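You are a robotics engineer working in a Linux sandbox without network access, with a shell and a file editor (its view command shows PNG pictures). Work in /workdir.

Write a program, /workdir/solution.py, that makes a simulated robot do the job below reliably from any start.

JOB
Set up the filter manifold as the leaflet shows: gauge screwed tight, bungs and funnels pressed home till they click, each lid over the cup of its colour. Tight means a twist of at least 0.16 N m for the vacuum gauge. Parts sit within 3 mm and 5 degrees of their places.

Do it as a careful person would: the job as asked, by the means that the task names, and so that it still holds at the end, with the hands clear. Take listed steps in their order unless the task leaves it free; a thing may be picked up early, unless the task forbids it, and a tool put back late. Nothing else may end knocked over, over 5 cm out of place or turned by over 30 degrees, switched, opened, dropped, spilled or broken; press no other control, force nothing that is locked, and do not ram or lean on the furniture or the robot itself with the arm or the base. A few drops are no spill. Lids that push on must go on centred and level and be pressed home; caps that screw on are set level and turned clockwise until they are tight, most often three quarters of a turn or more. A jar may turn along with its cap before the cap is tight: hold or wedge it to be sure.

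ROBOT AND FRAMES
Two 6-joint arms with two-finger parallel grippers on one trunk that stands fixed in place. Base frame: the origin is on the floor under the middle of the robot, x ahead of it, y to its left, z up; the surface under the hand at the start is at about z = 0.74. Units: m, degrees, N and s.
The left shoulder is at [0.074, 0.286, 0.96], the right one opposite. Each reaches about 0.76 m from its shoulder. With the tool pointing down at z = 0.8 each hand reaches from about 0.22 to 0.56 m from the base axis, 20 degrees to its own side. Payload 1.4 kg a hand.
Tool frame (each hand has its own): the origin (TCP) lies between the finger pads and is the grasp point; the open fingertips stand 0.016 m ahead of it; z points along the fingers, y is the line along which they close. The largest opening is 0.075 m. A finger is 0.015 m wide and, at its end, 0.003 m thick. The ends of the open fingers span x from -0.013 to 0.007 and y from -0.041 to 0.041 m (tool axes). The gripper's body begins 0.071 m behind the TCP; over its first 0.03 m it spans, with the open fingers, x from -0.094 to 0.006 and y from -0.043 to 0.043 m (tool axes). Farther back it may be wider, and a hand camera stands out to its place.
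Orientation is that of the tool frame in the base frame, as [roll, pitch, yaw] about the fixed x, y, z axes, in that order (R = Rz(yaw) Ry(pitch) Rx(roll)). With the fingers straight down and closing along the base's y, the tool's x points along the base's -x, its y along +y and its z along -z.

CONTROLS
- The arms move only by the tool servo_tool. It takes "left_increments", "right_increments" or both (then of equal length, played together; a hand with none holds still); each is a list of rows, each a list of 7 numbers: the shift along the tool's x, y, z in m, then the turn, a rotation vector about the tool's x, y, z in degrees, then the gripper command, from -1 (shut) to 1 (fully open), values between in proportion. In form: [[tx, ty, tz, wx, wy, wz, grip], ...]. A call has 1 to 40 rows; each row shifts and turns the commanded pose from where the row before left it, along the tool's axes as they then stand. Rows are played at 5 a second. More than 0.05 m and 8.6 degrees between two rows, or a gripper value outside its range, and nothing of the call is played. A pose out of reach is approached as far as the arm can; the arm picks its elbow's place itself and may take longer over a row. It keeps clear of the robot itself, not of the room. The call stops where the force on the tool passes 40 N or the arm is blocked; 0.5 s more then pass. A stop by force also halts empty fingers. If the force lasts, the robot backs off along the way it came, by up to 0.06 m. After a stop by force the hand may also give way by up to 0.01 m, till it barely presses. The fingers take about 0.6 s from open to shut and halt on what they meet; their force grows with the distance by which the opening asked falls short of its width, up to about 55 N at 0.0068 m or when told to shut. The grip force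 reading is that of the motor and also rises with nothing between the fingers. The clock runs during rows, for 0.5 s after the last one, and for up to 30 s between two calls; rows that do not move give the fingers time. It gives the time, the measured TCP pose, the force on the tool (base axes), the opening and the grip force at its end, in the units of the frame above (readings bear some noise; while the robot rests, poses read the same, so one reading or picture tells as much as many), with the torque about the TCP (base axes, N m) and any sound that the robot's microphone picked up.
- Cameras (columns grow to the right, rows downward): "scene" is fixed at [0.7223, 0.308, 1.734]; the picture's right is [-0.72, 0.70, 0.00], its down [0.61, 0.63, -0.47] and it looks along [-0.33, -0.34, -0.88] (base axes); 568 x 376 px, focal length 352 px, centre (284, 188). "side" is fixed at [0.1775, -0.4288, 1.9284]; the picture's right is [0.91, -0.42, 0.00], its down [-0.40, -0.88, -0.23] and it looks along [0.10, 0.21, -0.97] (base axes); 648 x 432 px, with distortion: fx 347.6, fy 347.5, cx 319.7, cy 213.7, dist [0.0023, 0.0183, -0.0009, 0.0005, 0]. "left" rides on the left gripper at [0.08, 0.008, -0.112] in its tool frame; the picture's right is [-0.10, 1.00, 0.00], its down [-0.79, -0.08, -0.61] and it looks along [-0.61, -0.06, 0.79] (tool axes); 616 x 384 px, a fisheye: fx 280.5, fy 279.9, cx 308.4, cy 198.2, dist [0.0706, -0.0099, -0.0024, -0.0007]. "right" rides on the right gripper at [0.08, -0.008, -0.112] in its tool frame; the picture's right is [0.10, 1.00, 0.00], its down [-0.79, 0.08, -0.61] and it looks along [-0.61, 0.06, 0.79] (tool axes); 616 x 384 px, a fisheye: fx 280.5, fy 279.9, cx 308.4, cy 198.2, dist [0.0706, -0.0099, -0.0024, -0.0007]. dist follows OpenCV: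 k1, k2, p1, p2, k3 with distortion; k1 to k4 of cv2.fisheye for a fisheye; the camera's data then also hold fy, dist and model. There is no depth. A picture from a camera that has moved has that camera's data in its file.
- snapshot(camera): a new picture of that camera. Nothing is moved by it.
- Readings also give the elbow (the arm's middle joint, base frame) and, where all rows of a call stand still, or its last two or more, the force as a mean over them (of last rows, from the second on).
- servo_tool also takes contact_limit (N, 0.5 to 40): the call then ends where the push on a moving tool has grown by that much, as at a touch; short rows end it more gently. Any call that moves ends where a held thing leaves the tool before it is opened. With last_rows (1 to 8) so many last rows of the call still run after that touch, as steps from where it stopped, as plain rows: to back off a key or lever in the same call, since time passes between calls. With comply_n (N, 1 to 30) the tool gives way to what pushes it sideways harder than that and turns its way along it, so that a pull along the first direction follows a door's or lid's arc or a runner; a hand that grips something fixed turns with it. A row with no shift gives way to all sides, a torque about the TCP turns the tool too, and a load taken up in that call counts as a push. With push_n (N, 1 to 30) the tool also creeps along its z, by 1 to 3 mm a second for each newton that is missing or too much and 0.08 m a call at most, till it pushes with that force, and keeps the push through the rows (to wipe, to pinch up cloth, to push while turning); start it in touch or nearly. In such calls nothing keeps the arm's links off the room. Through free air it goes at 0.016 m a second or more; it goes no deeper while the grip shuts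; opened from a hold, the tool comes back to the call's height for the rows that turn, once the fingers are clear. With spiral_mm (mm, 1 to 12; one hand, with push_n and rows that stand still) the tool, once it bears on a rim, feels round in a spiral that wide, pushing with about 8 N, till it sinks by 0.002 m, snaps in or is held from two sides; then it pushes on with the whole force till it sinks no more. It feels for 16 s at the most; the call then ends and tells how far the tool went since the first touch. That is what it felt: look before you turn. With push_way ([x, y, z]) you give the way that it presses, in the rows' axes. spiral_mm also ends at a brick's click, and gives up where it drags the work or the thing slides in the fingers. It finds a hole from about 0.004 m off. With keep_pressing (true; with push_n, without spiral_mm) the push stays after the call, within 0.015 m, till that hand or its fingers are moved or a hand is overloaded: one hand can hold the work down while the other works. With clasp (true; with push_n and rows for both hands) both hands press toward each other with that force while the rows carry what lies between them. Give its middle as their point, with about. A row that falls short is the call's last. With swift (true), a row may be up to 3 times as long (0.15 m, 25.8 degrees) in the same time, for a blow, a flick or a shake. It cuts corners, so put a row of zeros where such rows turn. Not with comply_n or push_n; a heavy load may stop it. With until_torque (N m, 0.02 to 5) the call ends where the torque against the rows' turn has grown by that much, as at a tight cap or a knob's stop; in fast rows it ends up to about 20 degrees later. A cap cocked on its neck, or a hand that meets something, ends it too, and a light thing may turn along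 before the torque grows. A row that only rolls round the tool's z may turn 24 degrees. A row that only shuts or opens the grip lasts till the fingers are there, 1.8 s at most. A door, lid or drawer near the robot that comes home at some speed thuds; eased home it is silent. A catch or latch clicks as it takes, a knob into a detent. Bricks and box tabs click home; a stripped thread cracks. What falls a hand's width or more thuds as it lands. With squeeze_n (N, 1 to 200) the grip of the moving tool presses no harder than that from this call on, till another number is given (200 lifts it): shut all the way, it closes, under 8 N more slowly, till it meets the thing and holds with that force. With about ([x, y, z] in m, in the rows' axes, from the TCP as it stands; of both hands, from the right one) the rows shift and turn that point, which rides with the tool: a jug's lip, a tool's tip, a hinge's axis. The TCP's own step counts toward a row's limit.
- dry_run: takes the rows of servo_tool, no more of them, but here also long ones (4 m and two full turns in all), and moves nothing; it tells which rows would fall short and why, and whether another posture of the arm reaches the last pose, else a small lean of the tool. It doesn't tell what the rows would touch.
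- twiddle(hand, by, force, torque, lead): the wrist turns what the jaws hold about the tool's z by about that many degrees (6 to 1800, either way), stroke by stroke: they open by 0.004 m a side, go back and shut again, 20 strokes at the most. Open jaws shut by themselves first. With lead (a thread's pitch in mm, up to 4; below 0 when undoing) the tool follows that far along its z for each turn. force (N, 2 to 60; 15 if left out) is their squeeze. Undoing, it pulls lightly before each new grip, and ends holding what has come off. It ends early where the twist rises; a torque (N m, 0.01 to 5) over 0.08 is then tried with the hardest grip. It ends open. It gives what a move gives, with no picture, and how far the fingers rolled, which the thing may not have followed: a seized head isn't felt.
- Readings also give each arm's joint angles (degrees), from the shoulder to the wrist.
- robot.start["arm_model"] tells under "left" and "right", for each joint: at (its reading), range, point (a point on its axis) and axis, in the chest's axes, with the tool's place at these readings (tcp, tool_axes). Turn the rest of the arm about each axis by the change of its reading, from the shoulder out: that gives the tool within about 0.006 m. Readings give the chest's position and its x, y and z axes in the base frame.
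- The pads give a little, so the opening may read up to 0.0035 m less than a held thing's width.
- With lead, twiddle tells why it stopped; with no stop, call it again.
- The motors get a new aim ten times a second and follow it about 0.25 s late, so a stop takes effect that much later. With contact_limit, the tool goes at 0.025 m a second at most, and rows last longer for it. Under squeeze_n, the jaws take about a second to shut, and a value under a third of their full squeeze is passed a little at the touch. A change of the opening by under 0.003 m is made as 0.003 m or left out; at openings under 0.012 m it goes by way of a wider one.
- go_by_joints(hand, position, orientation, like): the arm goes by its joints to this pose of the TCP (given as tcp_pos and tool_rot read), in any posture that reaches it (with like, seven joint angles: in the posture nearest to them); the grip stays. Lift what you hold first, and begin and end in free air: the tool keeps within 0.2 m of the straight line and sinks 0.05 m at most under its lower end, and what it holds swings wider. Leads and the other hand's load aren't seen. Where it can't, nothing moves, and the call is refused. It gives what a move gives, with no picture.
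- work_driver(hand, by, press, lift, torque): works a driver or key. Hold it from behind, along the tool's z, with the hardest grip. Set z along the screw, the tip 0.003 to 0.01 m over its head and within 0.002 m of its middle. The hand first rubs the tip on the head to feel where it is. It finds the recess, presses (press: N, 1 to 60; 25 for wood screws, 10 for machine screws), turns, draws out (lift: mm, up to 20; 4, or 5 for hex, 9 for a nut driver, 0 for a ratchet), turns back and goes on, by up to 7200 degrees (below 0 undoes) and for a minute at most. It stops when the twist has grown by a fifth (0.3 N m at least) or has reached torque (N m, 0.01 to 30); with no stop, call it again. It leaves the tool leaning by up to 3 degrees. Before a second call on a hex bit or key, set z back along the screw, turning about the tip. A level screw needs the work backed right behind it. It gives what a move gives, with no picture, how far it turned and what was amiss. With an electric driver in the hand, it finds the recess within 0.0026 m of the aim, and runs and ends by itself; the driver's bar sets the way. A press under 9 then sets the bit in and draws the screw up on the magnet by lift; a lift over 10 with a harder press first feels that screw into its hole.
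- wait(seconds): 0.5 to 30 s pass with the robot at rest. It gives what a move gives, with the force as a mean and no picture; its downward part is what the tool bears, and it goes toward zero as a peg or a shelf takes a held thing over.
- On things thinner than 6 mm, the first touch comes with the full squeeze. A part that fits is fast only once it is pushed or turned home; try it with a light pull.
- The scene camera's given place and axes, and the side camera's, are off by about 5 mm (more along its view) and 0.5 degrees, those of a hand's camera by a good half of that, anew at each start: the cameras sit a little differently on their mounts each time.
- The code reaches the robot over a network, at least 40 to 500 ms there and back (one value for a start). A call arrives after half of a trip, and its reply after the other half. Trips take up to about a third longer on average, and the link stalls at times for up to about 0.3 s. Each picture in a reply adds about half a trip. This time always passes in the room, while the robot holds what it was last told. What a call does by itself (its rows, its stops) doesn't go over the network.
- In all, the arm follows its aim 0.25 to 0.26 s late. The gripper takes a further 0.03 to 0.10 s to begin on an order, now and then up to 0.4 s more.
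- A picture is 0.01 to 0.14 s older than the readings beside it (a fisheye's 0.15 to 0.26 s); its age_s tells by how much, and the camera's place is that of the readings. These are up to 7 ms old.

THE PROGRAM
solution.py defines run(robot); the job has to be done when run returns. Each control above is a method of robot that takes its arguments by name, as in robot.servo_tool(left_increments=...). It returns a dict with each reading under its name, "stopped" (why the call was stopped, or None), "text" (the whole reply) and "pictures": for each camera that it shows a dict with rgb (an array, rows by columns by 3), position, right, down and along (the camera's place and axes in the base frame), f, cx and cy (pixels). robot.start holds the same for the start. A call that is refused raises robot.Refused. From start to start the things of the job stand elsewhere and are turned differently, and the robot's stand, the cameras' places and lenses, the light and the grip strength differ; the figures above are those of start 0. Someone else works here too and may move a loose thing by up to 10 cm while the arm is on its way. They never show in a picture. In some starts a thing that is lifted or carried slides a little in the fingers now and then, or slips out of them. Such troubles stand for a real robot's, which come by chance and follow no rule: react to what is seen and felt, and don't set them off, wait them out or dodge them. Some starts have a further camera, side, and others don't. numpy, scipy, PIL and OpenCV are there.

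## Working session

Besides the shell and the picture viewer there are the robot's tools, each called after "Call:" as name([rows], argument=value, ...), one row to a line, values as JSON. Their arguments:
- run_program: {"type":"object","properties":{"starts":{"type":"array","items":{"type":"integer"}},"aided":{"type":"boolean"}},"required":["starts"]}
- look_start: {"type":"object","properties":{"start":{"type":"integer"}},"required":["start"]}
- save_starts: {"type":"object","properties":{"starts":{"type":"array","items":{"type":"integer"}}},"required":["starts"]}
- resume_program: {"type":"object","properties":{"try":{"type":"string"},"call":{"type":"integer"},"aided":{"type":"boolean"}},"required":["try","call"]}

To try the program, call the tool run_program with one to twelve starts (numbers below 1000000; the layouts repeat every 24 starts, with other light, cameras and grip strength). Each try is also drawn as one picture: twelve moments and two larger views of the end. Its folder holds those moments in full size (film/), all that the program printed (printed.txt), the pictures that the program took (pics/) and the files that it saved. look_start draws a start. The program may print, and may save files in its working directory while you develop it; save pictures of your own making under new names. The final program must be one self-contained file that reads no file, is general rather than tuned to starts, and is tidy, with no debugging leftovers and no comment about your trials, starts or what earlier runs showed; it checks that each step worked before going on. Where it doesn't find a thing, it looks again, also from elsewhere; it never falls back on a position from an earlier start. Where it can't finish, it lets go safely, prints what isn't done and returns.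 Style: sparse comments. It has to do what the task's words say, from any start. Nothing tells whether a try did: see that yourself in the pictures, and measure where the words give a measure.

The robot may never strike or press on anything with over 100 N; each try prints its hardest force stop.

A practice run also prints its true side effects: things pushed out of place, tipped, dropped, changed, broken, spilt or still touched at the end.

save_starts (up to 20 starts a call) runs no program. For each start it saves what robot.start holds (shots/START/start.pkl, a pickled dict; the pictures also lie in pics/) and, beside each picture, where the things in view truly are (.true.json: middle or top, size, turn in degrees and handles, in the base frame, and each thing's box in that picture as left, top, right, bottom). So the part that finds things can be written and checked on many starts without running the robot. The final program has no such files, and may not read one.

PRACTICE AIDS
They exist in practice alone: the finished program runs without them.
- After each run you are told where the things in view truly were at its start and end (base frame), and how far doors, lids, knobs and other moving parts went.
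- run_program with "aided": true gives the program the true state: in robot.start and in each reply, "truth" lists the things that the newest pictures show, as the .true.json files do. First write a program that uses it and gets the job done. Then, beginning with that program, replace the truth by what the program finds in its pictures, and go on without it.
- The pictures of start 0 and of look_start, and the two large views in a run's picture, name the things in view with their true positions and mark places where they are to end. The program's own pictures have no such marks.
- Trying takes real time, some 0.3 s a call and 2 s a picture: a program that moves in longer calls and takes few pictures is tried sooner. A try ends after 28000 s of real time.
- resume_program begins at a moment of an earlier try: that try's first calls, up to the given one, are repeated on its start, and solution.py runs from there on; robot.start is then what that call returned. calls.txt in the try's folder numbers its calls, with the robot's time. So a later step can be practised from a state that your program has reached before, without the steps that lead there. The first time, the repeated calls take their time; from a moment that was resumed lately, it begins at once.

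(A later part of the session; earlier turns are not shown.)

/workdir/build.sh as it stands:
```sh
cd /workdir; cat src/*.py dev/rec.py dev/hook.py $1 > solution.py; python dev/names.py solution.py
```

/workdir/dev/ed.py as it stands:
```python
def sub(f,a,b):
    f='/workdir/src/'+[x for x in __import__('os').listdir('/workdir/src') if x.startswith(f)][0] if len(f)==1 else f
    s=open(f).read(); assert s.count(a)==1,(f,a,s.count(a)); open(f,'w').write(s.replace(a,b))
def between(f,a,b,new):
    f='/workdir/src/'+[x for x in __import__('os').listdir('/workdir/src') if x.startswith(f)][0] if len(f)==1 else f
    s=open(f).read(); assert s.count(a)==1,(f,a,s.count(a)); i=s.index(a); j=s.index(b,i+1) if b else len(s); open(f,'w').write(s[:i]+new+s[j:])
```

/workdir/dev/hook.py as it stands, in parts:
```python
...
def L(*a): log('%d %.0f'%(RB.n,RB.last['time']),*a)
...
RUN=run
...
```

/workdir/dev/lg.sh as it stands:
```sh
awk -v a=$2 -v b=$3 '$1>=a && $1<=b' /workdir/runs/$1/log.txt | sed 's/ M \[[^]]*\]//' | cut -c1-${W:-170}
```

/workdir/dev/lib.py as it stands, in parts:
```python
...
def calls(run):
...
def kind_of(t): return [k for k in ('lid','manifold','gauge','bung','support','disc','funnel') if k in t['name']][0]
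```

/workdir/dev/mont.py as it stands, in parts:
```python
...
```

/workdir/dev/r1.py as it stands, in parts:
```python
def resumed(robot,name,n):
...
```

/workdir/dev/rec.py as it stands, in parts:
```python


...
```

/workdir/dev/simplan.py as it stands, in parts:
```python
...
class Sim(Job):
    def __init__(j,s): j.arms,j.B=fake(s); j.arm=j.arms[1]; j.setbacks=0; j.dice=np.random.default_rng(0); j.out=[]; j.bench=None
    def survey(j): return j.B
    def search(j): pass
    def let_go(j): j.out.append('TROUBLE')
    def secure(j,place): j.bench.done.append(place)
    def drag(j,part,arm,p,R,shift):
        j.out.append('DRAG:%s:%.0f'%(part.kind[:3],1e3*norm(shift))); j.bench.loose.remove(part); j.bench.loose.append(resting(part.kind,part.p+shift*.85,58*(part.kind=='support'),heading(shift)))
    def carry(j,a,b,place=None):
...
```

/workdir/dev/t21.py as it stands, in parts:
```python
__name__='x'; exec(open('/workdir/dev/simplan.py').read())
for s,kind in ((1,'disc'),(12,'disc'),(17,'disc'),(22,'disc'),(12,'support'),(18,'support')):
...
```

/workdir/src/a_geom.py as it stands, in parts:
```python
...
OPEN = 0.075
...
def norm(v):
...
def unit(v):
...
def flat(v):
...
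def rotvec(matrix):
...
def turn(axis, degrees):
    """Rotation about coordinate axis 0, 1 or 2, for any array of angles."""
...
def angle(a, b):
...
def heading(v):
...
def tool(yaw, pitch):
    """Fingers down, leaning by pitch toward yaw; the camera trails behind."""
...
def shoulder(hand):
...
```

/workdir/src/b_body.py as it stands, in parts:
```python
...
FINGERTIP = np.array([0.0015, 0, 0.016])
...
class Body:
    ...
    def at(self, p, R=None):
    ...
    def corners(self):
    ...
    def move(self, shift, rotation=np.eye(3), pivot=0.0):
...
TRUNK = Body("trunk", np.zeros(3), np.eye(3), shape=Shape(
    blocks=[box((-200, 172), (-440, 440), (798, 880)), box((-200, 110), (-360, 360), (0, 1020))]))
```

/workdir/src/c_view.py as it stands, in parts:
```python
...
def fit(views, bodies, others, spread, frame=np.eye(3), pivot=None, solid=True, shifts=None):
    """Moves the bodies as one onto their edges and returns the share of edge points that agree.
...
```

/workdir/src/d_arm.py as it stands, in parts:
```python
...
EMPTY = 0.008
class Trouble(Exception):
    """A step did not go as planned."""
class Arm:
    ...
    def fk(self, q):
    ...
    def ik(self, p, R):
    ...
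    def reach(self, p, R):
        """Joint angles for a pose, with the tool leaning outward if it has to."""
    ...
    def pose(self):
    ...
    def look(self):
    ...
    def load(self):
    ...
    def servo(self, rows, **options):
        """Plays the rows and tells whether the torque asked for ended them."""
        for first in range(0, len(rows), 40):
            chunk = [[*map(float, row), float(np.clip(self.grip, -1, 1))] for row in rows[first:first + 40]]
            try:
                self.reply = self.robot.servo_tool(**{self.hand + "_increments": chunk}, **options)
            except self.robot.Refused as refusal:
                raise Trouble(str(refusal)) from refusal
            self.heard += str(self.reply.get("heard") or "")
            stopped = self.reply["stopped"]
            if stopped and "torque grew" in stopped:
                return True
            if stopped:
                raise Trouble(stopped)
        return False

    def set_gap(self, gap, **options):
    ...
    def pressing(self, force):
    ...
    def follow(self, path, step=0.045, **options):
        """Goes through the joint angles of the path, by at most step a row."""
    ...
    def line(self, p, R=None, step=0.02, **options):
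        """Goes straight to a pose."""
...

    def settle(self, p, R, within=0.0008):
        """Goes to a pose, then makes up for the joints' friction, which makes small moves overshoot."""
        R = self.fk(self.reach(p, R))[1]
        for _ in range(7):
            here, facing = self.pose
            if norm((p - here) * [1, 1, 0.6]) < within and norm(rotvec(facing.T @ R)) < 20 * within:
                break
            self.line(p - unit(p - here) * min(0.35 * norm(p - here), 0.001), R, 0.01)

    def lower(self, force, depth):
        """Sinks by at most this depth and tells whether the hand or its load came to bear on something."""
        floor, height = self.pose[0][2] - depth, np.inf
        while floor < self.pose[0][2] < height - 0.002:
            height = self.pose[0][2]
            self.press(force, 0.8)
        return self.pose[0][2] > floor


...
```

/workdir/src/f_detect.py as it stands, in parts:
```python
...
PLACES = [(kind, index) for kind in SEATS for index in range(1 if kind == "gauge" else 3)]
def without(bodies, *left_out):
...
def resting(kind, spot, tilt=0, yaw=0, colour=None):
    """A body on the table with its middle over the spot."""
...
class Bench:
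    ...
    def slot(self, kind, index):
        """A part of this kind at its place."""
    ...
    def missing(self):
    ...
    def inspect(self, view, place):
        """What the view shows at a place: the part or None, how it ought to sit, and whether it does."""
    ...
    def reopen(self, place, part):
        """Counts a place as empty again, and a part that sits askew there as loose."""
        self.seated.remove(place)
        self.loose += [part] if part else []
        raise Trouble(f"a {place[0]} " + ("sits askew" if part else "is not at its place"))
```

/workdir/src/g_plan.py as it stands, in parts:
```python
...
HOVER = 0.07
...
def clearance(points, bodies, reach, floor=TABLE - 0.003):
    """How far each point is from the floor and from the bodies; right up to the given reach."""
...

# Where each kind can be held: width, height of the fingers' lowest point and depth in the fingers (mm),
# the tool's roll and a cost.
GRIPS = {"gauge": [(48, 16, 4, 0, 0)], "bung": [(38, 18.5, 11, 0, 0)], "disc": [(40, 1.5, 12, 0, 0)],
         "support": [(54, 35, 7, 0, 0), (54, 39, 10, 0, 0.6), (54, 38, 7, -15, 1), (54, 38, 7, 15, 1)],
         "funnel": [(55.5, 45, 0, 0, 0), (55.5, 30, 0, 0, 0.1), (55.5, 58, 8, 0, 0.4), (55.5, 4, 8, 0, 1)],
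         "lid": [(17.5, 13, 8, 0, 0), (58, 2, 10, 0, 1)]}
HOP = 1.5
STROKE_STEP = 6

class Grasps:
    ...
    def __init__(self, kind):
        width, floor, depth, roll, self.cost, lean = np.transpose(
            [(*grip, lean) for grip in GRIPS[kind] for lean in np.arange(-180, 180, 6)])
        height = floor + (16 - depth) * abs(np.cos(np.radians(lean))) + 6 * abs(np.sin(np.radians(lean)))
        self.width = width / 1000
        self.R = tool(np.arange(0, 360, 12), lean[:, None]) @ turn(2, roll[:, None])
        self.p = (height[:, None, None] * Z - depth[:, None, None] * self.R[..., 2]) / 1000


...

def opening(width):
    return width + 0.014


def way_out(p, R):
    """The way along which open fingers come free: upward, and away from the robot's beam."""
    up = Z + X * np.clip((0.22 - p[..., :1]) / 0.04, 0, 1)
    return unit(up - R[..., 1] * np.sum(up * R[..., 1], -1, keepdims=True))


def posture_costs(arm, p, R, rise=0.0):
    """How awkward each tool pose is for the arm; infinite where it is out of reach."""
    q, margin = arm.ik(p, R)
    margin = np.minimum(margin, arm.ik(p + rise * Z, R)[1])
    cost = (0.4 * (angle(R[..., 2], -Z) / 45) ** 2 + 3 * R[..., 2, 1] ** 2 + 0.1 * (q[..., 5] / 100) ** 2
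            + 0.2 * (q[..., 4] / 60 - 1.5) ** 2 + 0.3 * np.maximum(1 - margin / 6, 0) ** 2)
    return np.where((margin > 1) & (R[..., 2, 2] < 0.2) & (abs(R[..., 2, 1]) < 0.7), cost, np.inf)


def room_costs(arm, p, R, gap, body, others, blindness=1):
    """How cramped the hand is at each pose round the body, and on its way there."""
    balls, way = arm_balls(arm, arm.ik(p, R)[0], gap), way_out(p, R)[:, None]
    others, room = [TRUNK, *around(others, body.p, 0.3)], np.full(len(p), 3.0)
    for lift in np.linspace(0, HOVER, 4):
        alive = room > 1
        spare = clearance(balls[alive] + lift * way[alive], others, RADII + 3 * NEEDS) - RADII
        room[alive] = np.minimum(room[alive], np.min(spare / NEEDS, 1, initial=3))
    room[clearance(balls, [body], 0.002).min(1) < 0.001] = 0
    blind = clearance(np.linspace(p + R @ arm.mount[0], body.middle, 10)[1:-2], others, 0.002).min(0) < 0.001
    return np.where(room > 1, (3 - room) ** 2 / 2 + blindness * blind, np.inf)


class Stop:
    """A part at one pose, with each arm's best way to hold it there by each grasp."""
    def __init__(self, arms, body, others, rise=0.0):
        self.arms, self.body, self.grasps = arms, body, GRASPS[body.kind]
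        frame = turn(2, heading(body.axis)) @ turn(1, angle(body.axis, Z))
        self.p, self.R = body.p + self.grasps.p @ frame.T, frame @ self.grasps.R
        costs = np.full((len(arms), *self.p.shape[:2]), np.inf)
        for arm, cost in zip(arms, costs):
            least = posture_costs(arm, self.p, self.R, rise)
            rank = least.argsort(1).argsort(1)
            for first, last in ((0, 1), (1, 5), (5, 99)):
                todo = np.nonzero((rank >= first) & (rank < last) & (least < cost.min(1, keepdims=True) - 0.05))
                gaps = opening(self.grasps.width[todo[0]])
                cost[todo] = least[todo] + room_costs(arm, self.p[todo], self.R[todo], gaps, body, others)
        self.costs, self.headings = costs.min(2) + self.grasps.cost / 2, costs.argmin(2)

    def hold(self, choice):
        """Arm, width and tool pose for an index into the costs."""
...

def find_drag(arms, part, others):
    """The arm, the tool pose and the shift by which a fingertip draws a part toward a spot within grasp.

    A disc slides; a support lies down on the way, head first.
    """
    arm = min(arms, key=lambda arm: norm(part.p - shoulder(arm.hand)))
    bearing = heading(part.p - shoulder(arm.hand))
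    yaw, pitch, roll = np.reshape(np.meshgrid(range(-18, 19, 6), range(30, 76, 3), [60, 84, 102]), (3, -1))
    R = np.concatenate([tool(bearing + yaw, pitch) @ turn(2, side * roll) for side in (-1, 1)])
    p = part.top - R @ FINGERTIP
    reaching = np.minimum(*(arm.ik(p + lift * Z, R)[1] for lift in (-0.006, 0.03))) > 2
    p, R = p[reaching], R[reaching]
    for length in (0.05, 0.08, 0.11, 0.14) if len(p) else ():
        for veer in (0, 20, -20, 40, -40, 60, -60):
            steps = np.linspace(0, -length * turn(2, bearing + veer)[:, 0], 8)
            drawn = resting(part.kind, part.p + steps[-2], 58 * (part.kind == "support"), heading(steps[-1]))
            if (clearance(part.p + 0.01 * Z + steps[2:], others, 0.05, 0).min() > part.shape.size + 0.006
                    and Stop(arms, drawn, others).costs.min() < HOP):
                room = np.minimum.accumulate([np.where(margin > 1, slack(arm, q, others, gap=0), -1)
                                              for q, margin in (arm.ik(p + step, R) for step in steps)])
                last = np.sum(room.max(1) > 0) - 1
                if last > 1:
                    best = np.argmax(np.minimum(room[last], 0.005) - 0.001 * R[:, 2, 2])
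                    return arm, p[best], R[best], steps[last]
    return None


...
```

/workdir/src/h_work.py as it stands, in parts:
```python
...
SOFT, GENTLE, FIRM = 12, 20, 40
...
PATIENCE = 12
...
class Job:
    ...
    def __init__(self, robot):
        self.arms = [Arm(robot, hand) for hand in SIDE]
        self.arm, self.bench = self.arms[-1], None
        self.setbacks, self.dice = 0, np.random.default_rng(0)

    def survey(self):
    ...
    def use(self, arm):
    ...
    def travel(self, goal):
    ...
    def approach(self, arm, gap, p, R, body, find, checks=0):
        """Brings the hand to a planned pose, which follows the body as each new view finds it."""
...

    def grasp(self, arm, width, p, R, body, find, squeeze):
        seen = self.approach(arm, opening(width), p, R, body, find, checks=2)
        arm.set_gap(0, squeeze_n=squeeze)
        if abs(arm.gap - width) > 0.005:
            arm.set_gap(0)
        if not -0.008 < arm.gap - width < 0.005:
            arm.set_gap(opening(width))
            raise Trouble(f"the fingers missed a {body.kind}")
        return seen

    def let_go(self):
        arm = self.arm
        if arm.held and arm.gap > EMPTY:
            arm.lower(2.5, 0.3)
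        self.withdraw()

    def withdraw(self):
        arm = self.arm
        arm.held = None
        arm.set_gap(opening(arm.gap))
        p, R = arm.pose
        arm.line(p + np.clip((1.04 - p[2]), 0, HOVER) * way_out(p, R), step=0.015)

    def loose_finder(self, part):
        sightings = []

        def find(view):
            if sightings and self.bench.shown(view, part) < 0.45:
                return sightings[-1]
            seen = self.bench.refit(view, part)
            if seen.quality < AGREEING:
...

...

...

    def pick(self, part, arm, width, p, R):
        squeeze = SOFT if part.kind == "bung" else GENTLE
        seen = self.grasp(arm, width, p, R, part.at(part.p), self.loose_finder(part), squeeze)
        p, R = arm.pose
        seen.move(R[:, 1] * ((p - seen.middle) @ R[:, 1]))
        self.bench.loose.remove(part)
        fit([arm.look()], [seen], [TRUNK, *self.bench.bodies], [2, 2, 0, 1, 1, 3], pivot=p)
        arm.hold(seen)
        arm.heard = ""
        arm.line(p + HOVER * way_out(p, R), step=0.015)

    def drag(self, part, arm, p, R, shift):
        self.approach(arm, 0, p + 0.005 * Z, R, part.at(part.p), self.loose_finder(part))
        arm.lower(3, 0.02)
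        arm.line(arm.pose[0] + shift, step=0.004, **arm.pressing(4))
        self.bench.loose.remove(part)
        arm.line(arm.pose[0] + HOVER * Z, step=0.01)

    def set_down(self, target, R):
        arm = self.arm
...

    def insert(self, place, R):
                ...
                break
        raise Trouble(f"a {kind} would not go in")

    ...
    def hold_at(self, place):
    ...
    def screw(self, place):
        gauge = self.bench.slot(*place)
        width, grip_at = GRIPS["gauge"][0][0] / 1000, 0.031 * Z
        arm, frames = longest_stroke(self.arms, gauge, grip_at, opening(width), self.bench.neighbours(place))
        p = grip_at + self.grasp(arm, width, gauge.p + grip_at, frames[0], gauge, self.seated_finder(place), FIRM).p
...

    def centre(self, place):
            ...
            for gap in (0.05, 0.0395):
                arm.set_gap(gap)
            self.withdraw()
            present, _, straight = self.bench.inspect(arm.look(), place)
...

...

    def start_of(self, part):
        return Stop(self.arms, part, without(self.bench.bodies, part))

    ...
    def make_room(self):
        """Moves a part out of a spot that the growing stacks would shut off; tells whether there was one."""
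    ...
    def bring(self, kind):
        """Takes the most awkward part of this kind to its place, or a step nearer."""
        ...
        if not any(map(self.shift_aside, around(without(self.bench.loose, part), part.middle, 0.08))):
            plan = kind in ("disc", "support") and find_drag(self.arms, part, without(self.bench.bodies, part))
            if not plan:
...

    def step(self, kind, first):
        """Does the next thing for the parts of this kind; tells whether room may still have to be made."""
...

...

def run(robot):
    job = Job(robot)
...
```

View /workdir/view/a.png

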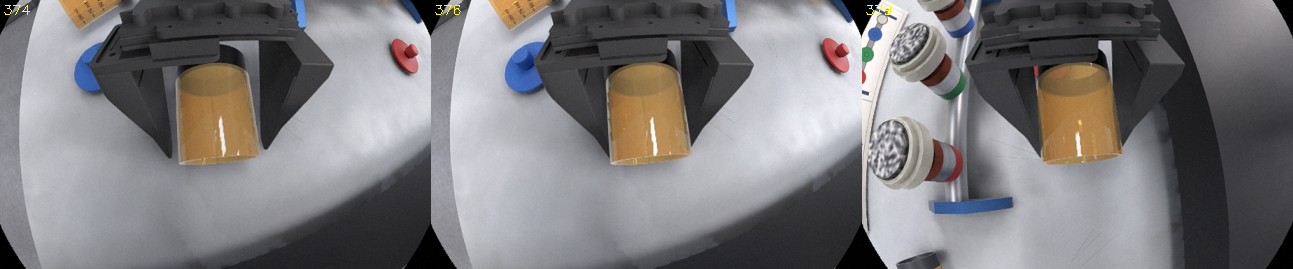

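```bash
cd /workdir/dev && export OMP_NUM_THREADS=1 OPENBLAS_NUM_THREADS=1; grep -h REACH ../runs/026_start21/log.txt | head -3 | cut -c1-200; cat > t7.py <<'E'
from lib import *
D=pickle.load(open('moves.pkl','rb'))
q=np.array([d['q']+d['qg'] for d in D]); r=np.array([d['reach'] for d in D])
for j,edges in ((3,[-95,-88,-86,-84,-82,-80,-76,-70,-60,0,76,80,84,86,88,95]),(2,[0,16,18,20,22,24,26,30,140,150,160,170,180]),(5,[-125,-118,-115,-110,110,115,118,125]),(1,[-90,-40,-20,0,100,110,120])):
    print(j+1,[(lo,int(r[(q[:,j]>=lo)&(q[:,j]<hi)].sum()),int(((q[:,j]>=lo)&(q[:,j]<hi)).sum())) for lo,hi in zip(edges,edges[1:])])
E
python t7.py; grep -h "CARRY.*support\|TROUBLE" ../runs/026_start21/log.txt | sed 's/ p [-0-9. ]* F \[.*//' | cut -c1-190 | head -12
```

```text
252 416   REACH s far as the arm can: row 3 (row 3: joint 4 at its end (1 is at the shoulder); short by 0.0 m and 0.0 degrees) [  8.  25. 156. -87.  76.   1.]
253 417   REACH s far as the arm can: row 1 (row 1: joint 4 at its end (1 is at the shoulder); short by 0.0 m and 0.0 degrees) [  8.  25. 156. -87.  76.   1.]
257 420   REACH s far as the arm can: row 2 (row 2: joint 4 at its end (1 is at the shoulder); short by 0.0 m and 0.0 degrees) [  7.  25. 157. -88.  75.   1.]
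4 [(-95, 23, 27), (-88, 185, 250), (-86, 0, 22), (-84, 0, 20), (-82, 0, 12), (-80, 0, 24), (-76, 0, 24), (-70, 0, 31), (-60, 0, 428), (0, 1, 5820), (76, 2, 532), (80, 1, 370), (84, 1, 243), (86, 0, 123), (88, 0, 5)]
3 [(0, 3, 15), (16, 1, 23), (18, 1, 29), (20, 0, 32), (22, 0, 62), (24, 0, 98), (26, 0, 359), (30, 23, 6850), (140, 139, 301), (150, 46, 154), (160, 0, 8), (170, 0, 0)]
6 [(-125, 0, 0), (-118, 0, 3), (-115, 0, 43), (-110, 213, 7863), (110, 0, 22), (115, 0, 0), (118, 0, 0)]
2 [(-90, 0, 0), (-40, 0, 2), (-20, 0, 372), (0, 213, 7550), (100, 0, 7), (110, 0, 0)]
206 357 CARRY right  support at 605.6 -732.2 768.0 tilt 0 pitch 48 roll -3 cost 0.5 -> ('support', 0) pitch 48 roll 1 cost 0.5 grip (54, 35, 7, 0, 0) cpu 53
230 390 CARRY right  support at 601.3 -483.9 759.5 tilt 58 pitch 20 roll -17 cost 0.1 -> ('support', 1) pitch 78 roll -4 cost 1.2 grip (54, 35, 7, 0, 0) cpu 55
280 441 TROUBLE a support would not go in
293 460 CARRY right  support at 606.5 -490.7 759.5 tilt 58 pitch 23 roll -11 cost 0.2 -> ('support', 1) pitch 78 roll -3 cost 1.2 grip (54, 35, 7, 0, 0) cpu 59
360 527 TROUBLE a support would not go in
371 544 CARRY right  support at 612.6 -496.6 759.5 tilt 58 pitch 23 roll -12 cost 0.3 -> ('support', 1) pitch 78 roll -3 cost 1.2 grip (54, 35, 7, 0, 0) cpu 62
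454 615 TROUBLE a support would not go in
465 631 CARRY right  support at 620.9 -501.1 759.5 tilt 58 pitch 26 roll -19 cost 0.1 -> ('support', 2) pitch 84 roll 10 cost 1.9 grip (54, 35, 7, 0, 0) cpu 67
544 704 TROUBLE a support would not go in
556 722 CARRY right  support at 632.6 -510.4 759.5 tilt 58 pitch 28 roll -17 cost 0.6 -> ('support', 2) pitch 84 roll 10 cost 1.9 grip (54, 39, 10, 0, 0.6) cpu 71
638 802 TROUBLE a support would not go in
651 821 CARRY right  support at 643.5 -514.9 759.5 tilt 58 pitch 34 roll -13 cost 0.6 -> ('support', 2) pitch 84 roll 10 cost 1.9 grip (54, 35, 7, 0, 0) cpu 76
```

```bash
cd /workdir/dev && export OMP_NUM_THREADS=1 OPENBLAS_NUM_THREADS=1; cat > e1.py <<'E'
from ed import *
between('d','    def settle(','    def lower','''    def settle(self, p, R, within=0.0008):
        """Goes to a pose, then makes up for the joints' friction, which makes small moves overshoot."""
        R, gain = self.fk(self.reach(p, R))[1], 1.0
        for _ in range(7):
            here, facing = self.pose
            way, length = unit(p - here), norm(p - here)
            if norm((p - here) * [1, 1, 0.6]) < within / gain and norm(rotvec(facing.T @ R)) < 20 * within:
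                break
            self.line(here + gain * max(0.65 * length, length - 0.001) * way, R, 0.01)
            covered = (self.pose[0] - here) @ way
            if length > 0.009 and covered < 0.3 * length:
                raise Trouble("the hand is held up")
            if covered > 1.5 * length + 0.001:
                gain *= 0.65

''')
sub('d','''            if stopped:
                raise Trouble(stopped)''','''            if stopped:
                self.held = None if "left the tool" in stopped else self.held
                raise Trouble(stopped)''')
between('g','# Where each kind can be held','HOP =','''# Where each kind can be held: width, height of the fingers' lowest point and depth in the fingers (mm),
# the tool's roll and a cost. Rolled by 90 degrees, the fingers reach farthest and pinch a support's near edge.
GRIPS = {"gauge": [(48, 16, 4, 0, 0)], "bung": [(38, 18.5, 11, 0, 0)], "disc": [(40, 1.5, 12, 0, 0)],
         "support": [(54, 35, 7, 0, 0), (54, 39, 10, 0, 0.6), (54, 38, 7, -15, 1), (54, 38, 7, 15, 1),
                     (25, 33, 26, 90, 3)],
         "funnel": [(55.5, 45, 0, 0, 0), (55.5, 30, 0, 0, 0.1), (55.5, 58, 8, 0, 0.4), (55.5, 4, 8, 0, 1)],
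         "lid": [(17.5, 13, 8, 0, 0), (58, 2, 10, 0, 1)]}
''')
sub('g','''[(*grip, lean) for grip in GRIPS[kind] for lean in np.arange(-180, 180, 6)])''','''[(*grip, lean) for grip in GRIPS[kind] for lean in range(-180, 180, 6)
             if grip[3] < 90 or 66 <= abs(lean) <= 78])''')
sub('g','''        self.width = width / 1000
''','''        self.width, self.slant = width / 1000, np.where(roll < 90, 0.7, 1)[:, None]
''')
between('g','def opening','def way_out','''def opening(width, R):
    """The gap that leaves room round a part; the hand's height is least certain."""
    return np.minimum(width + 0.014 + 0.012 * R[..., 2, 1] ** 2, OPEN)


''')
between('g','def posture_costs','def room_costs','''def posture_costs(arm, p, R, rise=0.0, slant=0.7):
    """How awkward each tool pose is for the arm; infinite where it is out of reach."""
    q, margin = arm.ik(p, R)
    above, spare = arm.ik(p + rise * Z, R)
    margin = np.min([margin, spare, above[..., 3] + 80], 0)
    cost = (0.4 * (angle(R[..., 2], -Z) / 45) ** 2 + 3 * R[..., 2, 1] ** 2 + 0.1 * (q[..., 5] / 100) ** 2
            + 0.2 * (q[..., 4] / 60 - 1.5) ** 2 + 0.3 * np.maximum(1 - margin / 6, 0) ** 2)
    return np.where((margin > 1) & (R[..., 2, 2] < 0.2) & (abs(R[..., 2, 1]) < slant), cost, np.inf)


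''')
sub('g','posture_costs(arm, self.p, self.R, rise)','posture_costs(arm, self.p, self.R, rise, self.grasps.slant)')
sub('g','opening(self.grasps.width[todo[0]])','opening(self.grasps.width[todo[0]], self.R[todo])')
between('g','def find_drag','    reaching =','''def find_drag(arms, part, others):
    """The arm, the tool pose and the shift by which a fingertip draws a part toward a spot within grasp."""
    arm = min(arms, key=lambda arm: norm(part.p - shoulder(arm.hand)))
    bearing = heading(part.p - shoulder(arm.hand))
    yaw, pitch, roll = np.reshape(np.meshgrid(range(-18, 19, 6), range(30, 76, 3), [60, 84, 102]), (3, -1))
    R = np.concatenate([tool(bearing + yaw, pitch) @ turn(2, side * roll) for side in (-1, 1)])
    heights = part.corners[:, 2]
    p = part.corners[heights > heights.max() - 0.001].mean(0) - R @ FINGERTIP
''')
between('g','            drawn = resting(','                room = np.minimum.acc','''            if (clearance(part.middle + steps[2:], others, 0.06, 0).min() > part.shape.size + 0.006
                    and Stop(arms, part.at(part.p + steps[-2]), others).costs.min() < HOP):
''')
between('h','    def grasp(','    def loose_finder','''    def grasp(self, arm, width, p, R, body, find, squeeze):
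        seen = self.approach(arm, opening(width, R), p, R, body, find, checks=2)
        arm.set_gap(0, squeeze_n=squeeze)
        if abs(arm.gap - width) > 0.005:
            arm.set_gap(0)
        if not -0.008 < arm.gap - width < 0.005:
            arm.set_gap(opening(width, R))
            raise Trouble(f"the fingers missed a {body.kind}")
        return seen

    def let_go(self):
        arm = self.arm
        if arm.held and arm.gap > EMPTY:
            arm.lower(2.5, 0.3)
        self.withdraw()

    def withdraw(self):
        arm = self.arm
        arm.held = None
        if arm.gap > EMPTY:
            arm.set_gap(opening(arm.gap, arm.pose[1]))
        p, R = arm.pose
        arm.line(p + np.clip(1.04 - p[2], 0, HOVER) * (way_out(p, R) if arm.gap > EMPTY else Z), step=0.015)

''')
between('h','    def pick(','    def set_down','''    def pick(self, part, arm, width, p, R):
        squeeze, aside = SOFT if part.kind == "bung" else GENTLE, (part.middle - p) @ R[:, 1]
        seen = self.grasp(arm, width, p, R, part.at(part.p), self.loose_finder(part), squeeze)
        p, R = arm.pose
        seen.move(R[:, 1] * (aside + (p - seen.middle) @ R[:, 1]))
        self.bench.loose.remove(part)
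        fit([arm.look()], [seen], [TRUNK, *self.bench.bodies], [2, 2, 0, 1, 1, 3], pivot=p)
        arm.hold(seen)
        arm.heard = ""
        arm.line(p + HOVER * way_out(p, R), step=0.015)

    def drag(self, part, arm, p, R, shift):
        self.approach(arm, 0, p + 0.008 * Z, R, part.at(part.p), self.loose_finder(part))
        self.bench.loose.remove(part)
        if arm.lower(3, 0.02):
            arm.line(arm.pose[0] + shift, step=0.004, **arm.pressing(4))
        self.withdraw()

''')
sub('h','grip_at, opening(width), self','grip_at, gap, self')
sub('h','''        width, grip_at = GRIPS["gauge"][0][0] / 1000, 0.031 * Z
''','''        width, gap, grip_at = GRIPS["gauge"][0][0] / 1000, 0.062, 0.031 * Z
''')
sub('h','''            arm.set_gap(opening(width))
            arm.follow(stroke''','''            arm.set_gap(gap)
            arm.follow(stroke''')
between('h','    def secure(','    def start_of','''    def inspect(self, place):
        p, R = self.arm.pose
        if norm(flat(p - self.bench.slot(*place).p)) > 0.06 or angle(R[:, 2], -Z) > 45:
            arm, _, p, R, _ = self.hold_at(place)
            self.use(arm)
            self.travel(arm.reach(p + HOVER * Z, R))
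        return self.bench.inspect(self.arm.look(), place)

    def secure(self, place):
        """Finishes a part that has been set at its place, and checks how it sits."""
        finish = {"gauge": self.screw, "bung": self.press_home, "disc": self.centre, "funnel": self.press_home}
        if not (place[0] in finish and finish[place[0]](place)):
            part, _, straight = self.inspect(place)
            if not straight:
                self.bench.reopen(place, part)
            if place[0] in finish:
                raise Trouble(f"a {place[0]} did not come home")
        self.bench.done.append(place)

    def check_stacks(self):
        """Makes sure that the topmost part over each cup is still there."""
        for place in {index: (kind, index) for kind, index in PLACES[1:] if (kind, index) in self.bench.done}.values():
            part, _, straight = self.inspect(place)
            if not part or place[0] == "lid" and not straight:
                self.bench.reopen(place, part)

''')
sub('h','''plan = kind in ("disc", "support") and find_drag(''','''plan = find_drag(''')
between('h','    def step(','def run(','''    def step(self, kind):
        """Does the next thing for the parts of this kind."""
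        bench = self.bench
        if bench.astray or any(name == kind or self.setbacks == 1 for name, _ in bench.missing()):
            self.search()
        waiting = without(bench.seated, *bench.done)
        if waiting:
            self.secure(waiting[0])
        elif self.misfits >= 2:
            self.misfits = 0
            self.check_stacks()
        elif kind in self.begun or not self.make_room():
            self.begun.add(kind)
            self.bring(kind)
        if not self.undone():
            self.check_stacks()

    def undone(self):
        return [place for place in PLACES if not self.bench or place not in self.bench.done]

    def work(self):
        self.bench = self.survey()
        for count in range(len(PLACES)):
            self.setbacks = self.misfits = 0
            for _ in range(2 * PATIENCE):
                try:
                    self.step(self.undone()[0][0])
                except Trouble:
                    self.setbacks += 1
                    if self.setbacks >= PATIENCE:
                        raise
                    with contextlib.suppress(Trouble):
                        self.let_go()
                if len(self.bench.done) > count:
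                    break
            else:
                raise Trouble("no headway")


''')
sub('h','''        self.setbacks, self.dice = 0, np.random.default_rng(0)
''','''        self.setbacks = self.misfits = 0
        self.begun, self.dice = set(), np.random.default_rng(0)
''')
sub('h','''        raise Trouble(f"a {kind} would not go in")''','''        self.misfits += 1
        raise Trouble(f"a {kind} would not go in")''')
sub('f','''        self.seated.remove(place)
        self.loose +=''','''        self.seated, self.done = without(self.seated, place), without(self.done, place)
        self.loose +=''')
sub('/workdir/dev/simplan.py','j.setbacks=0;','j.setbacks=j.misfits=0; j.begun=set();')
sub('/workdir/dev/simplan.py','    def search(j): pass\n','    def search(j): pass\n    def check_stacks(j): pass\n')
sub('/workdir/dev/simplan.py',"resting(part.kind,part.p+shift*.85,58*(part.kind=='support'),heading(shift))","part.at(part.p+shift*.85)")
E
python e1.py && sh ../build.sh && (python simplan.py 0 1 2 3 4 5 6 7 8 9 10 11 > o1.txt & python simplan.py 12 13 14 15 16 17 18 19 20 21 22 23 > o2.txt; wait; cat o1.txt o2.txt | cut -c1-260)
```

```text
undefined: []
attrs? ['suppress']
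unused: []
long: []
0 7s fun:r22>18_90=0.4 fun:l48>42_0=0.8
1 10s DRAG:dis:50 dis:r48>48=1.8 lid:l30>30_0=0.4
2 10s bun:r24>24=2.3 fun:l24>24_90=0.2 ('support', 0, array([ 602., -438.]))
3 4s
4 5s fun:r17>78=1.8
5 9s sup:r60>60=3.2 fun:l43>42_90=1.9 fun:r27>66=1.6 ('support', 0, array([ 572., -683.])) ('support', 0, array([ 741., -483.]))
6 15s fun:r18>18_90=0.2 fun:l32>30_90=0.8
7 7s fun:r43>48_0=1.7 fun:l25>96=2.9
8 4s fun:l0>90=2.1
9 6s fun:r17>78=2.9 fun:l12>90=1.9 fun:l17>78=3.3 lid:l36>36_0=0.5
10 6s fun:l13>96=2.0
11 8s fun:l49>48_90=2.1 fun:l0>90=2.1
12 14s sup:r66>8_58=6.6 DRAG:dis:47 DRAG:dis:50 fun:r25>84=2.5 lid:l18>18_0=0.1
13 4s
14 5s fun:r12>90=2.7
15 4s fun:r13>84=1.6
16 5s fun:r43>48_0=1.3
17 8s DRAG:dis:50 fun:l17>78=1.6
18 12s sup:r66>13_58=6.6 sup:r54>54=3.1 dis:r48>48=1.7 fun:r17>78=1.9 fun:r17>78=1.6 lid:l30>30_0=0.4
19 9s sup:r60>60=1.9 dis:r42>42=2.1 fun:l33>24_90=1.4
20 5s dis:r48>48=1.6 lid:l36>36_0=0.7
21 5s fun:r32>60=2.8 fun:l12>90=2.0 fun:r38>60=2.0
22 11s sup:r34>84=2.4 DRAG:dis:31 DRAG:dis:80 fun:r12>78=1.7
23 6s dis:r42>42=2.1 fun:l6>84=1.5 lid:l24>24_0=0.2
```

```bash
cd /workdir/dev && cat > mkr.sh <<'E'
# mkr.sh RUN call until_done
cat /workdir/dev/resume.py > /workdir/dev/r1.py
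cat >> /workdir/dev/r1.py <<F
def run(robot):
    j=resumed(robot,'$1',$2); j.begun={k for k,i in j.bench.done}
    for _ in range(${4:-8}):
        try: j.step(j.undone()[0][0])
        except Trouble:
            j.setbacks+=1
            with contextlib.suppress(Trouble): j.let_go()
        if len(j.bench.done)>=$3: break
    L('DONE',j.undone())
F
sh /workdir/build.sh dev/r1.py
E
sh mkr.sh 026_start12 318 7 4
```

```text
undefined: []
attrs? ['suppress']
unused: []
long: []
```

Call:
resume_program(try="026_start12", call=318, aided=true)

```text
start 12: the program ran to its end; ended at 630 s after 55 calls; force stops 0; side effects: none; picture: runs/027_start12/film.png
truly, at the start (base frame, m): vacuum manifold middle [0.54, -0.141, 0.78], turned -90.0 degrees; filter support middle [0.498, -0.478, 0.768], turned -117.0 degrees; porous disc middle [0.407, -0.166, 0.745], turned 113.0 degrees; red funnel lid middle [0.349, -0.018, 0.754], turned 28.0 degrees; filter support middle [0.575, -0.596, 0.768], turned 34.0 degrees; porous disc middle [0.496, -0.576, 0.745], turned -108.0 degrees; green funnel lid middle [0.331, 0.09, 0.754], turned 7.0 degrees; filter support middle [0.792, -0.478, 0.768], turned 92.0 degrees; porous disc middle [0.775, -0.406, 0.745], turned -63.0 degrees; blue funnel lid middle [0.59, 0.155, 0.754], turned 26.0 degrees; rubber bung middle [0.637, -0.138, 0.754], turned -114.0 degrees; filter funnel middle [0.688, 0.17, 0.768], turned 10.0 degrees; rubber bung middle [0.421, 0.083, 0.754], turned 56.0 degrees; filter funnel middle [0.562, 0.274, 0.768], turned -126.0 degrees; rubber bung middle [0.398, 0.174, 0.754], turned -74.0 degrees; filter funnel middle [0.373, 0.249, 0.768], turned -12.0 degrees
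truly, at the end (base frame, m): vacuum manifold middle [0.54, -0.141, 0.78], turned -90.0 degrees; filter support middle [0.54, -0.19, 0.836], turned -140.0 degrees; porous disc middle [0.407, -0.166, 0.745], turned 113.0 degrees; red funnel lid middle [0.349, -0.018, 0.754], turned 28.0 degrees; filter support middle [0.54, -0.01, 0.836], turned 106.0 degrees; porous disc middle [0.496, -0.576, 0.745], turned -108.0 degrees; green funnel lid middle [0.331, 0.09, 0.754], turned 7.0 degrees; filter support middle [0.54, -0.101, 0.836], turned 63.0 degrees; porous disc middle [0.775, -0.406, 0.745], turned -63.0 degrees; blue funnel lid middle [0.59, 0.155, 0.754], turned 26.0 degrees; rubber bung middle [0.54, -0.01, 0.818], turned -77.0 degrees; filter funnel middle [0.688, 0.17, 0.768], turned 10.0 degrees; rubber bung middle [0.54, -0.1, 0.818], turned 32.0 degrees; filter funnel middle [0.562, 0.274, 0.768], turned -126.0 degrees; rubber bung middle [0.54, -0.19, 0.818], turned -123.0 degrees; filter funnel middle [0.373, 0.249, 0.768], turned -12.0 degrees
```

```bash
cd /workdir/dev; W=200 sh lg.sh 027_start12 0 60 | grep -v "press 3.5"; cat > tt.py <<'E'
from lib import *
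run,kind,a,b=sys.argv[1],sys.argv[2],int(sys.argv[3]),int(sys.argv[4]); C=calls(run); prev=None
for n in range(a,min(b+1,len(C))):
    r=C[n][2]; T=[(t['centre'],t['tilt']) for t in r.get('truth') or [] if kind_of(t)==kind]
    new=[t for t in T if t not in (prev or [])]
    if new: print(n,*new,end=' | ')
    prev=T
E
python tt.py 027_start12 support 3 40; sh mkr.sh 026_start18 318 7 4; grep "CARRY" ../runs/026_start18/log.txt | sed -n 4,9p | cut -c1-150
```

```text
3 544   inspect ('support', 2) True -0.7 -0.3 -0.7 tilt 1.7 q 0.74 true ERR -0.3 0.4 0.5 tilt 0
3 544 CARRY right  support at 785.4 -478.7 768.0 tilt 0 pitch 66 roll -89 cost 5.0 ->  support at 412.0 68.0 759.5 tilt 58 pitch 8 roll -69 cost 1.6 grip (25, 33, 26, 90, 3) cpu 5
5 553   refit support 1.4 -0.5 -1.2 q 0.70
7 556   refit support -0.9 -0.7 -1.0 q 0.63
12 561   refit support -1.0 0.5 1.2 q 0.66
13 564   shut p 763.7 -475.0 786.3 F [8.3, -1.5, 0.1] gap 26.5 
17 572   SLID -2.2 0.1 2.6 turn 1.3
19 576   press 2.5 p 413.9 65.6 789.5 F [1.6, 3.6, -0.1] gap 26.3  above -62.6
20 578   press 2.5 p 414.5 65.7 787.2 F [-3.4, -4.9, 4.7] gap 26.3  above -65.0
21 579   press 2.5 p 414.5 65.7 787.2 F [-4.0, -4.2, 3.2] gap 26.3  above -65.0
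23 583 CARRY left  support at 411.6 64.9 759.5 tilt 58 pitch 22 roll 49 cost 0.1 -> ('support', 1) pitch 36 roll 4 cost 0.3 grip (54, 35, 7, 0, 0) cpu 6
26 592   refit support -0.4 1.9 -0.2 q 0.72
29 596   refit support 0.5 0.9 0.5 q 0.68
36 603   refit support -0.1 -0.1 0.3 q 0.60
37 606   shut p 426.5 77.1 777.1 F [-5.9, 1.7, 1.0] gap 52.5 
41 611   sight 1.2 0.8 -0.2 q 0.73 ERR 1.2 0.7 0.6 tilt 1
43 613   sight -0.2 -3.6 1.6 q 0.71 ERR 0.8 0.7 0.3 tilt 1
48 620   settle 5 left -0.1 -0.2 -1.8
55 629   inspect ('support', 1) True -1.1 0.0 0.8 tilt 0.6 q 0.72 true ERR 0.3 -0.4 0.5 tilt 0
55 629 DONE [('disc', 0), ('disc', 1), ('disc', 2), ('funnel', 0), ('funnel', 1), ('funnel', 2), ('lid', 0), ('lid', 1), ('lid', 2)]
3 ([0.54, -0.19, 0.836], 0) ([0.54, -0.01, 0.836], 0) ([0.792, -0.478, 0.768], 0) | 13 ([0.791, -0.478, 0.768], 1) | 14 ([0.791, -0.478, 0.768], 0) | 15 ([0.724, -0.466, 0.789], 1) | 16 ([0.41, 0.065, 0.826], 57) | 18 ([0.417, 0.066, 0.765], 59) | 19 ([0.416, 0.065, 0.76], 59) | 20 ([0.417, 0.066, 0.759], 59) | 22 ([0.417, 0.067, 0.759], 58) | 23 ([0.417, 0.067, 0.758], 58) | 37 ([0.416, 0.066, 0.759], 59) | 38 ([0.417, 0.066, 0.759], 59) | 39 ([0.418, 0.065, 0.823], 59) | 40 ([0.537, -0.1, 0.897], 1) | undefined: []
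attrs? ['suppress']
unused: []
long: []
164 319 CARRY right  bung at 274.4 -192.8 754.0 tilt 0 pitch 0 roll -28 cost 0.0 -> ('bung', 1) pitch 0 roll -5 cost 0.0 grip (38, 18.5, 11, 0, 0) cpu
193 355 CARRY right  bung at 538.0 153.5 754.0 tilt 0 pitch 48 roll 27 cost 0.5 -> ('bung', 2) pitch 48 roll -4 cost 0.5 grip (38, 18.5, 11, 0, 0) cpu
229 404 CARRY right  support at 635.3 -705.8 768.0 tilt 0 pitch 54 roll -15 cost 1.8 -> ('support', 0) pitch 54 roll -10 cost 1.2 grip (54, 38, 7, -15
277 470 CARRY right  support at 450.5 -523.2 768.0 tilt 0 pitch 0 roll -5 cost 0.0 -> ('support', 1) pitch 0 roll -27 cost 0.0 grip (54, 35, 7, 0, 0) 
307 513 CARRY right  disc at 641.6 -599.2 745.0 tilt 0 pitch 48 roll -35 cost 0.8 ->  disc at 328.0 -184.0 745.0 tilt 0 pitch 48 roll -26 cost 0.8 gri
466 958 CARRY right  support at 654.6 -396.0 768.0 tilt 0 pitch 48 roll 48 cost 0.6 -> ('support', 2) pitch 48 roll -4 cost 0.5 grip (54, 35, 7, 0, 0)
```

```bash
cd /workdir && sh build.sh
```

```text
undefined: []
attrs? ['suppress']
unused: []
long: []
```

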